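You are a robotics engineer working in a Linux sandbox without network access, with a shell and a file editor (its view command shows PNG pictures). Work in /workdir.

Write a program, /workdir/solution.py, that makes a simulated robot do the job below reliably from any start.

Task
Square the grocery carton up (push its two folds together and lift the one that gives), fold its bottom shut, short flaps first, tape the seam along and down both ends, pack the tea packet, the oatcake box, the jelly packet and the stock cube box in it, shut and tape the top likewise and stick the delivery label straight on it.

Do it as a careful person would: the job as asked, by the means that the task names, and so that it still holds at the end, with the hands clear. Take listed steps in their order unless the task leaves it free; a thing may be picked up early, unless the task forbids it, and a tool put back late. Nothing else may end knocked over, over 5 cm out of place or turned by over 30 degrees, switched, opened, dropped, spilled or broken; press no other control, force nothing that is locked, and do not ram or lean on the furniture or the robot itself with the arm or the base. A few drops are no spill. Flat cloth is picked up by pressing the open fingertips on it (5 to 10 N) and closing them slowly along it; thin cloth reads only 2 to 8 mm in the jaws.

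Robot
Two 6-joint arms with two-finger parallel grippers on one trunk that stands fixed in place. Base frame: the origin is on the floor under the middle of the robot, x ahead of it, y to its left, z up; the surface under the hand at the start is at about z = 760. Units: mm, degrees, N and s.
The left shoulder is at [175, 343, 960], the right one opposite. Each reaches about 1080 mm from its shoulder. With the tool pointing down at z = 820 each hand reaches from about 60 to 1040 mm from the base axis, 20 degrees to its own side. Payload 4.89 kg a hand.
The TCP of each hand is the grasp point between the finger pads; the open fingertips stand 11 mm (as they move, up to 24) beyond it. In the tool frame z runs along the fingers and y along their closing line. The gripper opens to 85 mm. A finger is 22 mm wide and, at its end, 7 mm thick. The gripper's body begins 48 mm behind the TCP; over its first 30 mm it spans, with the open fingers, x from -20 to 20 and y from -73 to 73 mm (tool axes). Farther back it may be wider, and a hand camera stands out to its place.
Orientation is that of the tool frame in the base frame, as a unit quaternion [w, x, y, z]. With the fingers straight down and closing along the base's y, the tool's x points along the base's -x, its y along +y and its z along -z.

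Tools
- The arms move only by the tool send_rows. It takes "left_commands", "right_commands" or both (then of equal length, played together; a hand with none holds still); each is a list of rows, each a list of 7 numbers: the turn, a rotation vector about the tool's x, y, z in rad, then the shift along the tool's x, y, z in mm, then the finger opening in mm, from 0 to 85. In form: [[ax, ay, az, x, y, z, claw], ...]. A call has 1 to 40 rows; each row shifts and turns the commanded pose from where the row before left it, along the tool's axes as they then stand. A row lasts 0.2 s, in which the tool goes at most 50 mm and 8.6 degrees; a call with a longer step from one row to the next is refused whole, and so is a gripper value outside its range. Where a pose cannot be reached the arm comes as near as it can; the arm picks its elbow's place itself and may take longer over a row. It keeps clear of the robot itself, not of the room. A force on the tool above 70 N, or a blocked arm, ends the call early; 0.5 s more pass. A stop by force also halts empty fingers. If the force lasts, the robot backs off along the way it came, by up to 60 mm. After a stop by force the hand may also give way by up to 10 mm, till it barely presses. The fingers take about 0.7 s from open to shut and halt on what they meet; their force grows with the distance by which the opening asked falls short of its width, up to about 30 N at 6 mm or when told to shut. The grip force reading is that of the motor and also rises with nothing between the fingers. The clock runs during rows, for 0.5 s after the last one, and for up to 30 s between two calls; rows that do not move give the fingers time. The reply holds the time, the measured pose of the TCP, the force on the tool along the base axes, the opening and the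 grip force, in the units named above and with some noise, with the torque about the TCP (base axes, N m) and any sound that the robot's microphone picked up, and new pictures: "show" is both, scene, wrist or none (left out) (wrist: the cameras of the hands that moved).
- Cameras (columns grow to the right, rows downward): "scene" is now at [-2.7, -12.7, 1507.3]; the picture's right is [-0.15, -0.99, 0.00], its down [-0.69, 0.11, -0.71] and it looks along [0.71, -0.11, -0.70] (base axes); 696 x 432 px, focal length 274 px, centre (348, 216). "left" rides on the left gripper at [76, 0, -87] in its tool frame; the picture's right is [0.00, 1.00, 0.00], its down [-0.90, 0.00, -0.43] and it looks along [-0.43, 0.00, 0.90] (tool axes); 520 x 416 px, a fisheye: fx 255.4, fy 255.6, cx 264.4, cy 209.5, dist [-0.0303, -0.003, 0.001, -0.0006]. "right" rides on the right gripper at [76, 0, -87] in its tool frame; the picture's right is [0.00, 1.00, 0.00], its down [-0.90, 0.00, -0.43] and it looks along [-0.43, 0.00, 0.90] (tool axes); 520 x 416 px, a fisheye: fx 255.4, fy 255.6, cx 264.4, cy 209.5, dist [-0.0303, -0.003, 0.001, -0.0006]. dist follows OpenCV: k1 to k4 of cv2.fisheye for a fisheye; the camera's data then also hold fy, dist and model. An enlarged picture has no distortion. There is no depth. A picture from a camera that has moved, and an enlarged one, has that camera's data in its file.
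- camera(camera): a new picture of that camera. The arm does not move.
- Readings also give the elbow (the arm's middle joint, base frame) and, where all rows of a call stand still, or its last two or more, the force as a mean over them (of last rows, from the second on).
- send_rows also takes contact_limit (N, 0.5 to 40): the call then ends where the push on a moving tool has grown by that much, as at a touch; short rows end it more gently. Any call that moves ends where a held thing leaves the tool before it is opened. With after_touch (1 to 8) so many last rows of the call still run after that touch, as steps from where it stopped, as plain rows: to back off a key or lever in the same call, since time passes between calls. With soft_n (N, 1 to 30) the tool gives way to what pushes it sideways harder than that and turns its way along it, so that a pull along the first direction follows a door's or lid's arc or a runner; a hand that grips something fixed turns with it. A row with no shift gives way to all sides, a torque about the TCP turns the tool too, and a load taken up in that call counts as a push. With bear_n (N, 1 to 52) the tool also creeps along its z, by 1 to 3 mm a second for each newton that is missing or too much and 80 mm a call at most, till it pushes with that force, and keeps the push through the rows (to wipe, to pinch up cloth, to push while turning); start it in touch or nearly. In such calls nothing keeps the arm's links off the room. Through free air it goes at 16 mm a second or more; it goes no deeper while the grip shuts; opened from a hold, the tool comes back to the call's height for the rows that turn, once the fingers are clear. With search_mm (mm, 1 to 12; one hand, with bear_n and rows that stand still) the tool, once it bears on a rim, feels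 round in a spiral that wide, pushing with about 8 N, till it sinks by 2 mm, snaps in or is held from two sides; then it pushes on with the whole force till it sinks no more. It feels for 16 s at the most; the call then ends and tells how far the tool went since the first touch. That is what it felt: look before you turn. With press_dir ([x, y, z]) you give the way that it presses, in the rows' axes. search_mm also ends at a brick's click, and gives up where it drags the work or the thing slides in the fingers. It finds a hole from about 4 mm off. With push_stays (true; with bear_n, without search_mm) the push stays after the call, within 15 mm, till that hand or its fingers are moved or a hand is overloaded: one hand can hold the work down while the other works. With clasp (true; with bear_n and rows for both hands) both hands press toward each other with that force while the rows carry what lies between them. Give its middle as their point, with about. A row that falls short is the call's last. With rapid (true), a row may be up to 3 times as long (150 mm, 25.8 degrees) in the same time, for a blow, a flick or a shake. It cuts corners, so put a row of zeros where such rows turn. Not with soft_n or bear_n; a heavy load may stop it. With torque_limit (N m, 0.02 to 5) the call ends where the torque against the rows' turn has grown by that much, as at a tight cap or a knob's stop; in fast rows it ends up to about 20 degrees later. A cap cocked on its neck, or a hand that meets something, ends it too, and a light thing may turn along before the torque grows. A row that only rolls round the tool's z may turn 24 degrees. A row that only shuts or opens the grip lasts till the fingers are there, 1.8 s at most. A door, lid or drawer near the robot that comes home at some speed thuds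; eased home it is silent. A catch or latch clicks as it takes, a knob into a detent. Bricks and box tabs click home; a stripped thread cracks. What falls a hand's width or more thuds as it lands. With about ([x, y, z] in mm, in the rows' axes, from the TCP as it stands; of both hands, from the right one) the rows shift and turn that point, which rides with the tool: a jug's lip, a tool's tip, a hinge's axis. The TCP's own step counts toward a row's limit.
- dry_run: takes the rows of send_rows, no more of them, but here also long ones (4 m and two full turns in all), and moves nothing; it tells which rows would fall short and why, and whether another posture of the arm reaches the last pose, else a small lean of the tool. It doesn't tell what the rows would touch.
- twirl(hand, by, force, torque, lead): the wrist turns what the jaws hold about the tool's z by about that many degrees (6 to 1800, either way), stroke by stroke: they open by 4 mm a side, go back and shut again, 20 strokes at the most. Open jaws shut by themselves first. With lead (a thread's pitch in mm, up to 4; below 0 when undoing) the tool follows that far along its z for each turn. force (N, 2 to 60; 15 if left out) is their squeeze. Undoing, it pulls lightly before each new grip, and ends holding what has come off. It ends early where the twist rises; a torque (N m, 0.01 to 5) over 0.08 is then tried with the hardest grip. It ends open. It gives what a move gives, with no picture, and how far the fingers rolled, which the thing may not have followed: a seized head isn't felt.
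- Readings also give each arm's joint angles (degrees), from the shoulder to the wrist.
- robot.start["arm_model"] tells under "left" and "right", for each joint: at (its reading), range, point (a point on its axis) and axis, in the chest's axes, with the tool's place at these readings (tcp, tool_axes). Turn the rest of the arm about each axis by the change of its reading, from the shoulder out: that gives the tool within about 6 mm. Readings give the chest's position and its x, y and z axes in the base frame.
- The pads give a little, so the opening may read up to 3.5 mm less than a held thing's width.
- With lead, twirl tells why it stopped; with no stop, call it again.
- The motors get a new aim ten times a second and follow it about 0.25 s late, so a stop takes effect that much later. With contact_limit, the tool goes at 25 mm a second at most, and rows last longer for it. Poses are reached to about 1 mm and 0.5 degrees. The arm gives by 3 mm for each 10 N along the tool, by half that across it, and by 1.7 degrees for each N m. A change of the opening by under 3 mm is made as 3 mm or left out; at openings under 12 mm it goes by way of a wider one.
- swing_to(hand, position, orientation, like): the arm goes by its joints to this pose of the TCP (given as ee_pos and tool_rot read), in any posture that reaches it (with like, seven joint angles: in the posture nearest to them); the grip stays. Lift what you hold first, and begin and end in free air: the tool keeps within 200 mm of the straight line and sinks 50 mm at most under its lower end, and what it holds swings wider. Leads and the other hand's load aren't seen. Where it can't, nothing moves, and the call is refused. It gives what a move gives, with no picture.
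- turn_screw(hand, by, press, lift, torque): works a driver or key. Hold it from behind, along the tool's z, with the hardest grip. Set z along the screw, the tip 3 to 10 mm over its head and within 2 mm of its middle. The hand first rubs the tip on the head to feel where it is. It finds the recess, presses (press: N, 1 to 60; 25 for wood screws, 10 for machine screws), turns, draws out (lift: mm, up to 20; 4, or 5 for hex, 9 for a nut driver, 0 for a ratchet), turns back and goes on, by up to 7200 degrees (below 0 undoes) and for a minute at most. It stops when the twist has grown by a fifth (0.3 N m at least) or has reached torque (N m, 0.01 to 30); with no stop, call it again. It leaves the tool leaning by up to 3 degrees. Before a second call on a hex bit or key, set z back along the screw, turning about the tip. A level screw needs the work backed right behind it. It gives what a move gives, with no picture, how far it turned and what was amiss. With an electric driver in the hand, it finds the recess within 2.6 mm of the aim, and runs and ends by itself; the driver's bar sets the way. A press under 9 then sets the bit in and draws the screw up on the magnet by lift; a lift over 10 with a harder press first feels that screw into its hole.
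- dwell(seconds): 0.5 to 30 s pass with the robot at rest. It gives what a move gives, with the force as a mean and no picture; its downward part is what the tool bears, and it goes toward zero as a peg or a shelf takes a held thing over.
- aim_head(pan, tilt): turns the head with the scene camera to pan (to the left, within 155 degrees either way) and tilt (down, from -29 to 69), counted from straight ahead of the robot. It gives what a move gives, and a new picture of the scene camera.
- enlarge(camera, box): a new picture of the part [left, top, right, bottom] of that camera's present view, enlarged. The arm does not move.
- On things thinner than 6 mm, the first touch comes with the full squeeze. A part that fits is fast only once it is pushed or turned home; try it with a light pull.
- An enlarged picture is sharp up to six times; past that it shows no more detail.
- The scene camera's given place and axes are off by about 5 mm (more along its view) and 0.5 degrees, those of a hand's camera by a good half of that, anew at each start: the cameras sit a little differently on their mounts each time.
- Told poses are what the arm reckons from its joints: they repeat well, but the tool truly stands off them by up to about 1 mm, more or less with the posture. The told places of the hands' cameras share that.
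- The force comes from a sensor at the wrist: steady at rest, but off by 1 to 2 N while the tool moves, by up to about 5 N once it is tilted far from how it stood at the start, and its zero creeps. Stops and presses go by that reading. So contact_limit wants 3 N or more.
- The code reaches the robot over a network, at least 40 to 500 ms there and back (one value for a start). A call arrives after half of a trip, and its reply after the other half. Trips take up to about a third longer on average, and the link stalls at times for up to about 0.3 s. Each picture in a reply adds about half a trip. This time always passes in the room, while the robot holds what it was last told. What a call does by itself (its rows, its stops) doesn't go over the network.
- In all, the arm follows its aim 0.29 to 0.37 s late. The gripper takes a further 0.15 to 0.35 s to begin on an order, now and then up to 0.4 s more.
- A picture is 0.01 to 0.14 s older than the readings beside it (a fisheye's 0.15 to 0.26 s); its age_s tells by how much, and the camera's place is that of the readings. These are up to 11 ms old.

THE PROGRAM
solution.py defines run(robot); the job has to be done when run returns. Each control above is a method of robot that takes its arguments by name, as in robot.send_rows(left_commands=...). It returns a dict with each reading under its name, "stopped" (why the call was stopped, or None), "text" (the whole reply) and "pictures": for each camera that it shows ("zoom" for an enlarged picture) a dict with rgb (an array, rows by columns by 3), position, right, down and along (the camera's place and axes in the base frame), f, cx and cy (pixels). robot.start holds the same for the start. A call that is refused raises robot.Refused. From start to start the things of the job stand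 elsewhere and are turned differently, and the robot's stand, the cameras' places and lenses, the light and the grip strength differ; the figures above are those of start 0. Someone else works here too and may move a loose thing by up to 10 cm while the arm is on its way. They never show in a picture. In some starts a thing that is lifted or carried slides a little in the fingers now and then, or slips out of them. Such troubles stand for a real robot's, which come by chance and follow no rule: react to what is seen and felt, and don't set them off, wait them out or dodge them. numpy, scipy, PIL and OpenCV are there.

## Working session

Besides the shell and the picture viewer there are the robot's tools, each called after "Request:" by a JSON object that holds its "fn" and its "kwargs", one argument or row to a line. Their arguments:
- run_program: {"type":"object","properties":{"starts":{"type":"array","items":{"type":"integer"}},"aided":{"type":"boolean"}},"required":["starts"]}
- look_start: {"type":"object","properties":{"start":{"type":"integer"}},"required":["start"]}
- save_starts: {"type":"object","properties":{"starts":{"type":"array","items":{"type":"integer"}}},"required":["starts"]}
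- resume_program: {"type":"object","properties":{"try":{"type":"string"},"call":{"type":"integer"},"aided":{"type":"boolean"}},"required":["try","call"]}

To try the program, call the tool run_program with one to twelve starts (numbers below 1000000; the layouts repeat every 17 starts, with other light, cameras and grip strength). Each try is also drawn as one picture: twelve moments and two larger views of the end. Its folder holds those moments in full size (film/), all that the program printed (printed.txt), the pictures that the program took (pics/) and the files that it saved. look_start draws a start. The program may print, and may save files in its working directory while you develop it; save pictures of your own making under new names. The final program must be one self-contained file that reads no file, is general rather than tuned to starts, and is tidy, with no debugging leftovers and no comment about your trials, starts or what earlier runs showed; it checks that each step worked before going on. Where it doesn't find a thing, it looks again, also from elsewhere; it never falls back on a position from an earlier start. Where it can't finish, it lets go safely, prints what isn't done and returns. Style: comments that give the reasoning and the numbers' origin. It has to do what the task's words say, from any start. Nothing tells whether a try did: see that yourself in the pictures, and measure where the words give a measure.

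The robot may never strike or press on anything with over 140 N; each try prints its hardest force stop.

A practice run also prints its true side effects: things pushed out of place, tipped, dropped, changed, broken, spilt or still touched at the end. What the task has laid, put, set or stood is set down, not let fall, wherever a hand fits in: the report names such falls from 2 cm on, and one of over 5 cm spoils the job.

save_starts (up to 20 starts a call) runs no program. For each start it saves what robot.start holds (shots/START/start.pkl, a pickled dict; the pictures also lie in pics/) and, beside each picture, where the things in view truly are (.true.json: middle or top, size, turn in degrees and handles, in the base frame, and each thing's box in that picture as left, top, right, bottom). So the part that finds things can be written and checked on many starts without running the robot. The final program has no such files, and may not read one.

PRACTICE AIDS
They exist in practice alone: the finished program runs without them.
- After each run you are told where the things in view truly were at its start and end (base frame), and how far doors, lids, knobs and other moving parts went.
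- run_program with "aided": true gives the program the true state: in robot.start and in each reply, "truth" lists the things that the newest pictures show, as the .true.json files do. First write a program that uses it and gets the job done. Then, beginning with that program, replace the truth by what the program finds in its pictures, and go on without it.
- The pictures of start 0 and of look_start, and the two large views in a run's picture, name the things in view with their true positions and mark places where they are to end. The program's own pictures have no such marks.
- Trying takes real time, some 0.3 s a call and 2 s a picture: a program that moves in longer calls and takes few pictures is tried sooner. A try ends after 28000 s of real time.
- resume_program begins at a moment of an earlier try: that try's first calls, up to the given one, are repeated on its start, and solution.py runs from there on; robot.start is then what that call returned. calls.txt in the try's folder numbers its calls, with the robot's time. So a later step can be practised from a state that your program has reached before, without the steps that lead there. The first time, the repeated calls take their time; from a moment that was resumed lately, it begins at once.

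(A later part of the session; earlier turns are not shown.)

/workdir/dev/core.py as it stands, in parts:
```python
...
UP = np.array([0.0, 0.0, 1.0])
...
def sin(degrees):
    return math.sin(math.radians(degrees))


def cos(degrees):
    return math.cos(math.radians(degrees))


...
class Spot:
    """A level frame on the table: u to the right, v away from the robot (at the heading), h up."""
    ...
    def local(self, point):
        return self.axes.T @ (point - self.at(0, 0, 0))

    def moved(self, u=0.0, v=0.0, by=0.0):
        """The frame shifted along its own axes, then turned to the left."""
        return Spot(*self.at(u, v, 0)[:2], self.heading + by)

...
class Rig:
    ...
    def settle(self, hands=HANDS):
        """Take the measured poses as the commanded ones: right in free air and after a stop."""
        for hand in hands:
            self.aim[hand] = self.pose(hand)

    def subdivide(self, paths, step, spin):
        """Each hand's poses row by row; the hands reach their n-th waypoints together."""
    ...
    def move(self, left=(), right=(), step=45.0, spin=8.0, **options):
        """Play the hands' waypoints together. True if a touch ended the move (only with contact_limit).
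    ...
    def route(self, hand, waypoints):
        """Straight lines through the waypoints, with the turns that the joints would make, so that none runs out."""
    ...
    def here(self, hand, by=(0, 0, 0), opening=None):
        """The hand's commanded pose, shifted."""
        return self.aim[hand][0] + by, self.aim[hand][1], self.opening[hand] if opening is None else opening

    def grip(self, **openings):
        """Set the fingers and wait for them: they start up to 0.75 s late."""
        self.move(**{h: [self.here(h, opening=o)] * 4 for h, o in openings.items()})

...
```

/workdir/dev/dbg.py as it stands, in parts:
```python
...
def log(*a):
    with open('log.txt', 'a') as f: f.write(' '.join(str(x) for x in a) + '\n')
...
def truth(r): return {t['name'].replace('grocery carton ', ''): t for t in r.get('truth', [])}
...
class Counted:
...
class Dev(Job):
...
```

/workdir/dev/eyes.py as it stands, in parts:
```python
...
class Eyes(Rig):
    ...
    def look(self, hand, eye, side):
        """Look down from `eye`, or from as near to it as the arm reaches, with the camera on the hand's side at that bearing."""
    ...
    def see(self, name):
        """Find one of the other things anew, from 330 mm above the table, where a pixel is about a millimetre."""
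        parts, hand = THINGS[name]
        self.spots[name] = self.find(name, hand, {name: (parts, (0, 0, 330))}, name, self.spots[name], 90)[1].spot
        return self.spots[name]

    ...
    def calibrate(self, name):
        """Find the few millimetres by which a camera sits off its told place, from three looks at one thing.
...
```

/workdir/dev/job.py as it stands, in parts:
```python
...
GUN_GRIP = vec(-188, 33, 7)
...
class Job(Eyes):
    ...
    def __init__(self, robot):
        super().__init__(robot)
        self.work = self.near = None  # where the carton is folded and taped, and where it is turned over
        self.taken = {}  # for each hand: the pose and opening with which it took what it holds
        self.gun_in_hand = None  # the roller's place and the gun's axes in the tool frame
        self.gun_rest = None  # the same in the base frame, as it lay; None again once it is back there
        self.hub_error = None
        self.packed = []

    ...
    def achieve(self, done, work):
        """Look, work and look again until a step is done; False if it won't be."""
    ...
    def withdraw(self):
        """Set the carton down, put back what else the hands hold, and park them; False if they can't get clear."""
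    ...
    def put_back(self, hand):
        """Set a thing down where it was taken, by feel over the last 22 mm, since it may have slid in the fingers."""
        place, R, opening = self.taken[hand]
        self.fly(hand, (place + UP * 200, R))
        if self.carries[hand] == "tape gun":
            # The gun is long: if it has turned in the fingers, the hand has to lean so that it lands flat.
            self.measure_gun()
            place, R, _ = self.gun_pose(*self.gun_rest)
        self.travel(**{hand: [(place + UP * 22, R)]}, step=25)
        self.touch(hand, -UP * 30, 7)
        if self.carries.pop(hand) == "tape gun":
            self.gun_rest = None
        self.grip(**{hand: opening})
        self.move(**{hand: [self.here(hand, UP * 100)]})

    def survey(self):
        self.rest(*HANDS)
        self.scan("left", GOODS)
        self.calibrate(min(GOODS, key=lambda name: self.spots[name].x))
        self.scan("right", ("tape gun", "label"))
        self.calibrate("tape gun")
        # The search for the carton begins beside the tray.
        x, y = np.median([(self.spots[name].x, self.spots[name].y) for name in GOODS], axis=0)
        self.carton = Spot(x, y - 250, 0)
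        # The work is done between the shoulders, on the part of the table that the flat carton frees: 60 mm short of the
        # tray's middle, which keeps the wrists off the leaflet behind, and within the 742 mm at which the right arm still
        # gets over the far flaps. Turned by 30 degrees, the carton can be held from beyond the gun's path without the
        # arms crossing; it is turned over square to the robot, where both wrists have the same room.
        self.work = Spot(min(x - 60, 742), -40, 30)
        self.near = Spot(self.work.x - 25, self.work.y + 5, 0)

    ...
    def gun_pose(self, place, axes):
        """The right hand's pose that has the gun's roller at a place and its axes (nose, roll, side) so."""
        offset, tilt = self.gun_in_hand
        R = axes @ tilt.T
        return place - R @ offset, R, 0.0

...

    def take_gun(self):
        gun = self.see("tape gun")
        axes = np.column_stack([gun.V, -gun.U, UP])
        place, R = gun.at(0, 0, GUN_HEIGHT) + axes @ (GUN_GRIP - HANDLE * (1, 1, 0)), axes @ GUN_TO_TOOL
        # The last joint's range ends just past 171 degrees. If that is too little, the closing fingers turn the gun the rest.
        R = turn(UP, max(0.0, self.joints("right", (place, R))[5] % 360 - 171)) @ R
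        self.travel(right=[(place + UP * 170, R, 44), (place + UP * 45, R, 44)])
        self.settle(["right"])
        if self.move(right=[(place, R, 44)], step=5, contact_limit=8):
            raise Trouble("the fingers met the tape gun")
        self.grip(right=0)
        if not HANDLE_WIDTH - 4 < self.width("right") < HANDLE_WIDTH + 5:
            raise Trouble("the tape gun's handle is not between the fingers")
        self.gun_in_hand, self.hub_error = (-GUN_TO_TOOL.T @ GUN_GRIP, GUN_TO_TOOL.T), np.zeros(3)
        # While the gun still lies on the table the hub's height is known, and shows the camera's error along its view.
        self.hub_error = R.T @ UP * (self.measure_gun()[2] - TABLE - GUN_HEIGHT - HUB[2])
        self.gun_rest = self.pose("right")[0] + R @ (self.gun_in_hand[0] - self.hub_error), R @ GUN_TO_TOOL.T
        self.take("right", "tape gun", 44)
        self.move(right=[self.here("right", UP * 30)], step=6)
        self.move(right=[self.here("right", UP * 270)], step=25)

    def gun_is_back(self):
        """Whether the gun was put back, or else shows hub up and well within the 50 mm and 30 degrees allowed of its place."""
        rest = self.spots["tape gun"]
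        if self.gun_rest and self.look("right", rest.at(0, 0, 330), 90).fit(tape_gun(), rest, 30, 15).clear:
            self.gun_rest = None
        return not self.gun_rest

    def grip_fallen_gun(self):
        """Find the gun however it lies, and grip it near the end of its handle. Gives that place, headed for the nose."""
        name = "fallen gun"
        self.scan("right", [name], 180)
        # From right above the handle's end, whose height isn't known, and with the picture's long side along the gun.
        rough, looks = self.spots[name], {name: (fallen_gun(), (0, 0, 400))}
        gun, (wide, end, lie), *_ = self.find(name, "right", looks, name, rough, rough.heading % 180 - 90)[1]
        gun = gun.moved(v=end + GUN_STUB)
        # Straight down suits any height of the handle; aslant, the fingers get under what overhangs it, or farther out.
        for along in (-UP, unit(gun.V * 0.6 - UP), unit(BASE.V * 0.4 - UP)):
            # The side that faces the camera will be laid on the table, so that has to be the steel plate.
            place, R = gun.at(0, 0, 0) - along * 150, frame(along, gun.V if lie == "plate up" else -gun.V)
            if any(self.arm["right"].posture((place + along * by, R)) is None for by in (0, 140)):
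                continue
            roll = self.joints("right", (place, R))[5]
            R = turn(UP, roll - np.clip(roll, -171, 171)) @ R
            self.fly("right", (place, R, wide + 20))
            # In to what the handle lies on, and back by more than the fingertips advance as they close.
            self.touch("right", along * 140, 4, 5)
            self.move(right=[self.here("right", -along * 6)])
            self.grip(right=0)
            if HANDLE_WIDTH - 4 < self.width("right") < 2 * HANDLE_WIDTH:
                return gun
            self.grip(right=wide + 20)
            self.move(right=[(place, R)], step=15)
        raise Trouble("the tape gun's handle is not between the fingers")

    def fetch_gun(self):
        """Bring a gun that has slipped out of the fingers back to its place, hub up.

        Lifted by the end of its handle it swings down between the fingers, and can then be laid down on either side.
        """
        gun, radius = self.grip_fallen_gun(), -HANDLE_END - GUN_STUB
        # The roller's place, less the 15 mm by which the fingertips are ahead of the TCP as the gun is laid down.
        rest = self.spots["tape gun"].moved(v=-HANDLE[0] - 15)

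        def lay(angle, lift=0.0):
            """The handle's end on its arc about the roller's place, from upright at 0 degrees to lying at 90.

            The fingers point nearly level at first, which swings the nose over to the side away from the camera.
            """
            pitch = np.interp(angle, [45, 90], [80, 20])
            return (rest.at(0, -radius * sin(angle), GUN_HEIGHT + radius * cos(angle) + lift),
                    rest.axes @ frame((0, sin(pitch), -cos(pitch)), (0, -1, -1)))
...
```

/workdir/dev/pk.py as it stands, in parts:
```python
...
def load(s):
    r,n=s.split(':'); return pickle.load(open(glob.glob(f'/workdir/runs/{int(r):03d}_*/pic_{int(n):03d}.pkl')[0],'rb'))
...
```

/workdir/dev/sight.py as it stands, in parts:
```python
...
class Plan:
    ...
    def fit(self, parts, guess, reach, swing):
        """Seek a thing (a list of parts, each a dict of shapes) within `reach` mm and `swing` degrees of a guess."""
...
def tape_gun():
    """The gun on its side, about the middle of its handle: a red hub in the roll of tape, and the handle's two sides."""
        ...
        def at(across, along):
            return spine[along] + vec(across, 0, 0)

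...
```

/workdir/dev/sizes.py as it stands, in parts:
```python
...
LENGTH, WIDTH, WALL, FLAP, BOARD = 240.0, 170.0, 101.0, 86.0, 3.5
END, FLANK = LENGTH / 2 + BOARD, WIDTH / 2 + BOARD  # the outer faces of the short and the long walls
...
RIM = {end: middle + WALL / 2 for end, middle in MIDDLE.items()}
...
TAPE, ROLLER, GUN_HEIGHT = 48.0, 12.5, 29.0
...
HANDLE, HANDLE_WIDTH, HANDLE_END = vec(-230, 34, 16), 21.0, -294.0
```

View /workdir/runs/065_start510013/film.png

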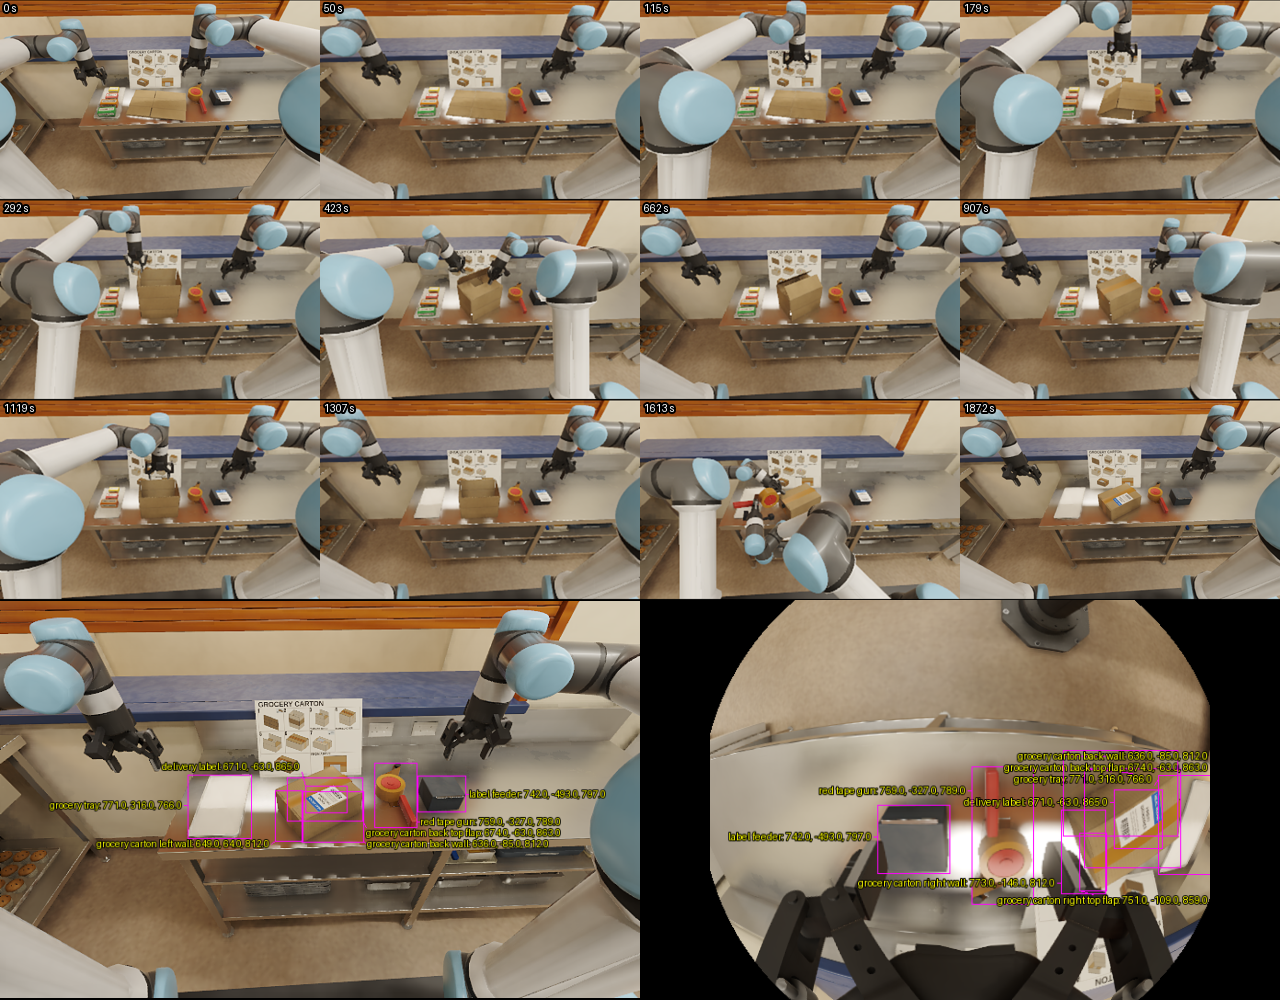

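```bash
cd /workdir/dev; python3 - <<'E'
s=open('job.py').read()
def rep(a,b):
    global s
    assert s.count(a)==1,(s.count(a),a); s=s.replace(a,b)
rep('''        self.gun_rest = None  # the same in the base frame, as it lay; None again once it is back there
''','''        self.gun_rest = None  # the same in the base frame, as it lay
        self.gun_place, self.gun_astray = None, False  # where the gun was first found, and whether it may be elsewhere
''')
rep('''        if self.carries.pop(hand) == "tape gun":
            self.gun_rest = None
''','''        if self.carries.pop(hand) == "tape gun":
            self.gun_astray = False
''')
rep('''        self.calibrate("tape gun")
''','''        self.calibrate("tape gun")
        self.gun_place = self.spots["tape gun"]
''')
rep('''    def take_gun(self):
        gun = self.see("tape gun")
''','''    def take_gun(self):
        self.gun_astray = True
        gun = self.see("tape gun")
''')
a=s.index('    def gun_is_back(self):'); b=s.index('    def grip_fallen_gun(self):')
s=s[:a]+'''    def gun_is_back(self):
        """Whether the gun was put back, or else shows hub up and well within the 50 mm and 30 degrees allowed of its place.

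        Towards the feeder, where the knuckles may have only 6 mm to spare, its grip must not be off by more than 5.
        """
        if self.gun_astray:
            seen = self.look("right", self.gun_place.at(0, 0, 330), 90).fit(tape_gun(), self.gun_place, 30, 15)
            self.gun_astray = not seen.clear or self.gun_place.local(seen.spot.at(0, GUN_GRIP[0] - HANDLE[0], 0))[0] > 5
            self.spots["tape gun"] = self.gun_place
        return not self.gun_astray

'''+s[b:]
rep('''        # The roller's place, less the 15 mm by which the fingertips are ahead of the TCP as the gun is laid down.
        rest = self.spots["tape gun"].moved(v=-HANDLE[0] - 15)
''','''        # The roller's place: 10 mm farther from the feeder, and less the 15 mm by which the fingertips are ahead of the TCP.
        rest = self.gun_place.moved(-10, -HANDLE[0] - 15)
''')
open('job.py','w').write(s)
E
cat > x5.py <<'E'


def gun_state(g, c, what):
    r = c.enlarge(camera='scene', box=[330, 60, 560, 250]); t = truth(r).get('red tape gun') or {}
    log('   ', what, 'gun', t.get('centre'), 'yaw', t.get('yaw'), 'tilt', t.get('tilt'), 'handle', t.get('handles'), 'feeder', truth(r).get('label feeder', {}).get('centre'))
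def prepare(robot, n, layout, place):
    c = Counted(robot); s = pickle.load(open('/workdir/shots/%d/start.pkl' % layout, 'rb'))
    c.start = {**s, **robot.start}; c.n = n
    g = Dev(c); c.job = g; g.settle()
    g.spots['tape gun'] = g.gun_place = place; g.gun_astray = True
    return g, c
def recover(g, c):
    try: log('RECOVERED', g.achieve(g.gun_is_back, g.fetch_gun))
    except Exception:
        import traceback; log(traceback.format_exc(limit=-4))
    g.withdraw(); gun_state(g, c, 'end')
def drops(g, c, cc, end, where):
    top = RIM[end] + BOARD / 2
    def gun(u, h, tilt):
        nose = cc.U * sin(tilt) - UP * cos(tilt)
        return g.gun_pose(cc.at(u, 0, h), np.column_stack([nose, np.cross(nose, cc.V), -cc.V]))
    wall, low, first = END + ROLLER, top - 47, -33
    plain = g.move
    for w in where:
        log('==== DROP', w)
        try:
            if w >= 20:
                def short(left=(), right=(), **o):
                    if o.get('step') == 25 and g.carries.get('right') == 'tape gun':
                        g.carries = {}; return plain(right=[g.here('right', UP * (w - 30)), g.here('right', UP * (w + 20), 27)], **o)
                    return plain(left, right, **o)
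                g.move = short; g.take_gun(); g.move = plain
            else:
                g.take_gun(); g.settle(['right']); g.carries = {}
                rows = g.subdivide(dict(right=g.route('right', [gun(wall + 40, top + 90, first), gun(wall + 25, low, first)])), 30, 8)['right']
                k = int(w * len(rows)); g.move(right=rows[:k] + [(*r[:2], 27) for r in rows[k:k + 3]])
            c.dwell(seconds=2); g.grip(right=45); gun_state(g, c, 'fell'); g.withdraw(); recover(g, c)
        except Trouble as e: g.move = plain; log('TROUBLE', e); g.withdraw(); recover(g, c)
        if g.gun_astray: return
E
cat > x7.py <<'E'
def run(robot):
    g, c = prepare(robot, 386, 14, Spot(668, -345, 3))
    g.calibrate('tape gun')
    try: g.take_gun()
    except Trouble as e: log('TROUBLE', e); c.enlarge(camera='scene', box=[370, 150, 490, 240]); g.withdraw()
    recover(g, c)
    drops(g, c, Spot(697, -40, 30), 'top', (30, 60, 100, 160, 240, 0.15, 0.6, 0.95))
E
ls ../shots | tr '\n' ' '; ./mk.sh core.py sizes.py sight.py eyes.py job.py dbg.py x5.py x7.py; grep -h "fit tape gun" ../runs/049_start31/log.txt | tail -3
```

```text
0 1 10 11 12 13 14 15 16 2 3 4 5 5004 6 7 8 9     fit tape gun (675.3, -344.2, -0.8 deg) [0.0] q 0.80 0.97 0.0s
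    fit tape gun (671.8, -342.1, -0.8 deg) [0.0] q 0.80 0.98 0.1s
    fit tape gun (671.5, -346.6, 3.2 deg) [0.0] q 0.80 1.00 0.2s
```

```bash
cd /workdir; ls; ls dev dev/old; ls runs | tail -5
```

```text
__pycache__
dev
notes
pics
runs
shots
solution.py
start0
dev:
all.sh
clear.py
cmp.py
core.py
dbg.py
ev.py
eyes.py
eyes0.py
fake.py
fk.py
geo.py
job.py
lay.py
log.sh
main.py
mk.sh
mont.py
old
orth.py
ortho.py
pk.py
pv.py
r0.py
rec.sh
res.sh
sight.py
sizes.py
sum.sh
t1.py
t10.py
t11.py
t12.py
t13.py
t14.py
t15.py
t16.py
t17.py
t18.py
t19.py
t2.py
t3.py
t4.py
t5.py
t6.py
t7.py
t8.py
t9.py
x1.py
x2.py
x3.py
x4.py
x5.py
x6.py
x7.py
zm.py

dev/old:
base0.py
c1.py
c2.py
c3.py
c4.py
core.py
core0.py
dbg.py
dbg0.py
e1.py
e10.py
e11.py
e12.py
e13.py
e14.py
e15.py
e16.py
e17.py
e2.py
e3.py
e4.py
e5.py
e6.py
e7.py
e8.py
e9.py
fake.py
job.py
sight.py
v1
v2
v3
v4
v5
v6
v7
065_start34006
065_start34008
065_start34009
065_start510013
065_start850016
```

```bash
cd /workdir/dev; cat x5.py; echo ------; cat x7.py; echo -----; cat dbg.py; echo ----; cat mk.sh; cat rec.sh; cat main.py; wc -l *.py
```

```text
def gun_state(g, c, what):
    r = c.enlarge(camera='scene', box=[330, 60, 560, 250]); t = truth(r).get('red tape gun') or {}
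    log('   ', what, 'gun', t.get('centre'), 'yaw', t.get('yaw'), 'tilt', t.get('tilt'), 'handle', t.get('handles'), 'feeder', truth(r).get('label feeder', {}).get('centre'))
def prepare(robot, n, layout, place):
    c = Counted(robot); s = pickle.load(open('/workdir/shots/%d/start.pkl' % layout, 'rb'))
    c.start = {**s, **robot.start}; c.n = n
    g = Dev(c); c.job = g; g.settle()
    g.spots['tape gun'] = g.gun_place = place; g.gun_astray = True
    return g, c
def recover(g, c):
    try: log('RECOVERED', g.achieve(g.gun_is_back, g.fetch_gun))
    except Exception:
        import traceback; log(traceback.format_exc(limit=-4))
    g.withdraw(); gun_state(g, c, 'end')
def drops(g, c, cc, end, where):
    top = RIM[end] + BOARD / 2
    def gun(u, h, tilt):
        nose = cc.U * sin(tilt) - UP * cos(tilt)
        return g.gun_pose(cc.at(u, 0, h), np.column_stack([nose, np.cross(nose, cc.V), -cc.V]))
    wall, low, first = END + ROLLER, top - 47, -33
    plain = g.move
    for w in where:
        log('==== DROP', w)
        try:
            if w >= 20:
                def short(left=(), right=(), **o):
                    if o.get('step') == 25 and g.carries.get('right') == 'tape gun':
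                        g.carries = {}; return plain(right=[g.here('right', UP * (w - 30)), g.here('right', UP * (w + 20), 27)], **o)
                    return plain(left, right, **o)
                g.move = short; g.take_gun(); g.move = plain
            else:
                g.take_gun(); g.settle(['right']); g.carries = {}
                rows = g.subdivide(dict(right=g.route('right', [gun(wall + 40, top + 90, first), gun(wall + 25, low, first)])), 30, 8)['right']
                k = int(w * len(rows)); g.move(right=rows[:k] + [(*r[:2], 27) for r in rows[k:k + 3]])
            c.dwell(seconds=2); g.grip(right=45); gun_state(g, c, 'fell'); g.withdraw(); recover(g, c)
        except Trouble as e: g.move = plain; log('TROUBLE', e); g.withdraw(); recover(g, c)
        if g.gun_astray: return
------
def run(robot):
    g, c = prepare(robot, 386, 14, Spot(668, -345, 3))
    g.calibrate('tape gun')
    try: g.take_gun()
    except Trouble as e: log('TROUBLE', e); c.enlarge(camera='scene', box=[370, 150, 490, 240]); g.withdraw()
    recover(g, c)
    drops(g, c, Spot(697, -40, 30), 'top', (30, 60, 100, 160, 240, 0.15, 0.6, 0.95))
-----


import json, pickle, os, sys, time
np.set_printoptions(precision=1, suppress=True, linewidth=250)
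Spot.__repr__ = lambda s: '(%.1f, %.1f, %.1f deg)' % (s.x, s.y, s.heading)
def log(*a):
    with open('log.txt', 'a') as f: f.write(' '.join(str(x) for x in a) + '\n')
def fmt(v): return ','.join('%.1f' % x for x in v)
def truth(r): return {t['name'].replace('grocery carton ', ''): t for t in r.get('truth', [])}
def tr(r):
    T = truth(r); out = []
    for n in sorted(T):
        t = T[n]
        if 'now' in t: out.append('%s=%.0f' % (''.join(w[0] for w in n.split()), t['now']))
        elif n == 'inside': out.append('in %s y%s' % (t.get('top'), t.get('yaw')))
    return ' '.join(out)
def caller():
    f = sys._getframe(2); names = []
    while f:
        n = f.f_code.co_name
        if n not in ('send', 'move', 'call', 'together', 'travel', '<lambda>', 'run', 'photo', 'run_steps', 'fly', 'achieve', 'look', 'find') and f.f_globals is globals(): names.append('%s:%d' % (n, f.f_lineno))
        f = f.f_back
    return '<'.join(names[:2])
class Counted:
    def __init__(s, robot, n=0): s._r = robot; s.n = n; s.start = robot.start; s.Refused = robot.Refused; s.job = None; s.peek = None; s.box = (270, 120, 420, 240); s.known = {}
    def __getattr__(s, name):
        f = getattr(s._r, name)
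        def call(**kw):
            s.n += 1; r = f(**kw); g = s.job; who = caller()
            line = '%d t%.0f %s' % (s.n, r.get('t', 0), who)
            if r.get('pictures'): s.last = r
            if name == 'send_rows':
                for h in HANDS:
                    F = np.array(r[h + '_ft_force'])
                    if h + '_commands' in kw or np.linalg.norm(F) > 6.5:
                        p = np.array(r[h + '_ee_pos']); e = p - g.aim[h][0]
                        line += ' |%s %s' % (h[0], ','.join('%.0f' % x for x in p)) + (' e' + fmt(e) if np.abs(e).max() > 1.5 else '') + ' F' + fmt(F) + ' w%.0f' % r[h + '_width']
            else:
                line += ' ' + name + ' ' + tr(r)
                for k, t in truth(r).items():
                    if 'size' in t and 'centre' in t:
                        v = np.array([*t['centre'], t['yaw'], t.get('tilt', 0)])
                        if k in s.known and np.abs(v - s.known[k]).max() > 3 and max(v[2], s.known[k][2]) < (850 if 'gun' in k else 9999): line += '\n    MOVED %s %s -> %s' % (k, fmt(s.known[k]), fmt(v))
                        s.known[k] = v
                for k, p in r['pictures'].items():
                    pickle.dump(dict(pic=p, truth=truth(r), who=who, now={k: v for k, v in g.now.items() if k not in ('pictures', 'truth')}, state=snapshot(g)), open('pic_%03d.pkl' % s.n, 'wb'))
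            odd = [l.replace('the force on the tool changed by as much as was asked', 'TOUCH').split('; the commanded')[0][:160] for l in r['text'].splitlines() if not l.startswith(('t:', 'left_', 'right_', 'chest', 'head pan', 'left joints', 'right joints'))]
            log(line, *(odd if name == 'send_rows' else []))
            if name == 'send_rows' and s.peek and s.peek(who):
                s.n += 1; q = s._r.enlarge(camera='scene', box=list(s.box)); log('   ', s.n, 'peek', tr(q))
            return r
        return call
def snapshot(g):
    def enc(v):
        if isinstance(v, Spot): return ('Spot', v.x, v.y, v.heading)
        if isinstance(v, dict): return {k: enc(x) for k, x in v.items()}
        return v
    return {k: enc(v) for k, v in g.__dict__.items() if k not in ('robot', 'now', 'arm', 'plan')}
def restore(g, s):
    def dec(v):
        if isinstance(v, tuple) and len(v) == 4 and isinstance(v[0], str) and v[0] == 'Spot': return Spot(*v[1:])
        if isinstance(v, dict): return {k: dec(x) for k, x in v.items()}
        return v
    g.__dict__.update({k: dec(v) for k, v in s.items()})
def shot(g, box=(250, 110, 430, 250)):
    try: return g.robot.enlarge(camera='scene', box=list(box))
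    except Exception as e: log('no shot', e)
def wrap(a, about=0.0, period=180.0): return (a - about + period / 2) % period - period / 2 + about
def box_truth(T):
    for k in ('top flap', 'bottom flap', 'wall'):
        if 'left ' + k in T and 'right ' + k in T:
            key = 'centre' if k == 'wall' else 'pivot'
            a, b = np.array(T['left ' + k][key]), np.array(T['right ' + k][key]); d = a - b
            return Spot(*((a + b) / 2)[:2], wrap(math.degrees(math.atan2(d[1], d[0])) - 90))
    for k in ('top flap', 'bottom flap'):
        if 'front ' + k in T and 'back ' + k in T:
            a, b = np.array(T['front ' + k]['pivot']), np.array(T['back ' + k]['pivot']); d = a - b
            return Spot(*((a + b) / 2)[:2], wrap(math.degrees(math.atan2(d[1], d[0]))))
    i = T['inside']; return Spot(*i['top'][:2], wrap(i['yaw'] + 90))
def tube_truth(T):
    i = T['inside']; return Spot(*i['top'][:2], wrap(i['yaw'] + 90)).moved(v=44.3), (T['left wall']['now'] if 'left wall' in T else 180 - T['back wall']['now'])
def true_spot(T, name, state):
    if name == 'carton': return tube_truth(T)[0] if state in ('flat', 'skewed', 'square') else box_truth(T)
    if name == 'fallen gun': t = T['red tape gun']; return Spot(*t['handles'][0][:2], t['yaw']).moved(u=-1, v=-58)
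    if name == 'tape gun': t = T['red tape gun']; return Spot(*t['handles'][0][:2], t['yaw']).moved(u=-1, v=6)
    t = T['delivery label' if name == 'label' else name]; return Spot(*t['centre'][:2], t['yaw'] + 90)
_fit = Plan.fit
def fit_logged(s, parts, guess, reach, swing):
    t0 = time.time(); r = _fit(s, parts, guess, reach, swing)
    name = [k for k, v in {**CARTON, **THINGS}.items() if v[0] is parts] or [sys._getframe(1).f_code.co_name]
    log('    fit', name[0], r.spot, [x if isinstance(x, (tuple, str)) else float(x) for x in r.shapes], 'q %.2f %.2f' % r[2:], '%.1fs' % (time.time() - t0)); return r
Plan.fit = fit_logged
_bare = bare_stretch
def bare_stretch(photo, carton, track):
    rgb, _ = photo.sample(np.array([[carton.at(u, v * s, h) for v in (8, 12, 16, 36, 40, 44) for s in (-1, 1)] for u, h in track]))
    tape, board = (part.sum(1)[:, 1] / part.sum(1)[:, 0] for part in np.split(rgb, 2, axis=1))
    n = _bare(photo, carton, track); log('    bare', n, np.percentile(100 * tape / board, [0, 50, 90, 100]).round()); return n
def print(*a): log('PRINT', *a)
class Dev(Job):
    def find(s, name, *a):
        state, seen = super().find(name, *a)
        try: t = true_spot(truth(s.robot.last), name, state); log('   SEEN', name, state, 'err', fmt(t.local(seen.spot.at(0, 0, 0))[:2]), '%.1f' % wrap(seen.spot.heading - t.heading))
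        except KeyError: log('   SEEN', name, state)
        return state, seen
    def calibrate(s, name):
        super().calibrate(name); log('   OFFSET', s.offset[THINGS[name][1]])
    def measure_gun(s):
        hub = super().measure_gun(); o, t = s.gun_in_hand; T = truth(s.robot.last); p, R = s.pose('right')
        log('   GUN turn %.1f grip' % math.degrees(math.atan2(t[2, 0], t[0, 0])), -t.T @ o, 'err', s.hub_error, 'true handle', 'red tape gun' in T and t.T @ (R.T @ (np.array(T['red tape gun']['handles'][0]) - p) - o)); return hub
def run_steps(robot, source=None, first=0, last=99, cls=None, peek=None):
    c = Counted(robot); c.peek = peek and (lambda who: re.search(peek, who))
    if source:
        s = pickle.load(open('/workdir/runs/%s/ck_%d.pkl' % (source, first), 'rb'))
        c.start = {**s['start'], **robot.start}; c.n = s['n']
    g = (cls or Dev)(c); c.job = g
    if source: restore(g, s['state'])
    for i, (name, done, work) in enumerate(g.steps()):
        if i < first: continue
        pickle.dump(dict(n=c.n, state=snapshot(g), start={k: c.start[k] for k in ('arm_model', 'chest position')}), open('ck_%d.pkl' % i, 'wb'))
        log('==== STEP', i, name, 'from call', c.n, 'real %.0f' % (time.time() % 100000))
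        if i > last: return g
        try:
            if not g.achieve(done, work): log('GAVE UP', name); return g
        except Exception as e:
            import traceback; log(traceback.format_exc(limit=-4)); shot(g); return g
    g.withdraw(); log('ALL DONE', 'real %.0f' % (time.time() % 100000))
    return g
def mid(robot, source, step, n):
    c = Counted(robot); s = pickle.load(open('/workdir/runs/%s/ck_%d.pkl' % (source, step), 'rb'))
    c.start = {**s['start'], **robot.start}; c.n = n
    g = Dev(c); c.job = g; restore(g, s['state']); g.settle(); g.opening = {h: g.width(h) for h in HANDS}
    return g
----
#!/bin/bash
# usage: mk.sh file...   -> solution.py
cd /workdir/dev; cat "$@" > ../solution.py; python3 -m py_compile ../solution.py
grep "DROP\|^    *tcp\|^    *fell\|^    *end\|fit \|PRINT\|RECOV\|TROUB\|TOUCH\|Error" /workdir/runs/$1*/log.txt | sed 's/stopped in row//; s/ feeder.*//; s/\.0\b//g' | cut -c1-150


def run(robot):
    job = Job(robot)
    steps = job.steps()
    while steps and job.achieve(*steps[0][1:]):
        steps.pop(0)
    job.withdraw()
    print("Not done: " + ", ".join(step[0] for step in steps) if steps else "The carton is packed, taped and labelled.")
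    48 clear.py
    12 cmp.py
   332 core.py
   132 dbg.py
    31 ev.py
   146 eyes.py
    43 eyes0.py
   138 fake.py
    11 fk.py
    21 geo.py
   745 job.py
    11 lay.py
     9 main.py
    12 mont.py
    16 orth.py
    22 ortho.py
    13 pk.py
     9 pv.py
     4 r0.py
   320 sight.py
    21 sizes.py
    30 t1.py
    18 t10.py
    21 t11.py
    19 t12.py
     9 t13.py
    10 t14.py
    24 t15.py
    18 t16.py
    17 t17.py
    10 t18.py
    27 t19.py
     8 t2.py
    22 t3.py
    27 t4.py
     8 t5.py
     6 t6.py
    22 t7.py
    11 t8.py
    29 t9.py
    21 x1.py
    24 x2.py
    26 x3.py
    13 x4.py
    39 x5.py
    25 x6.py
     7 x7.py
     8 zm.py
  2595 total
```

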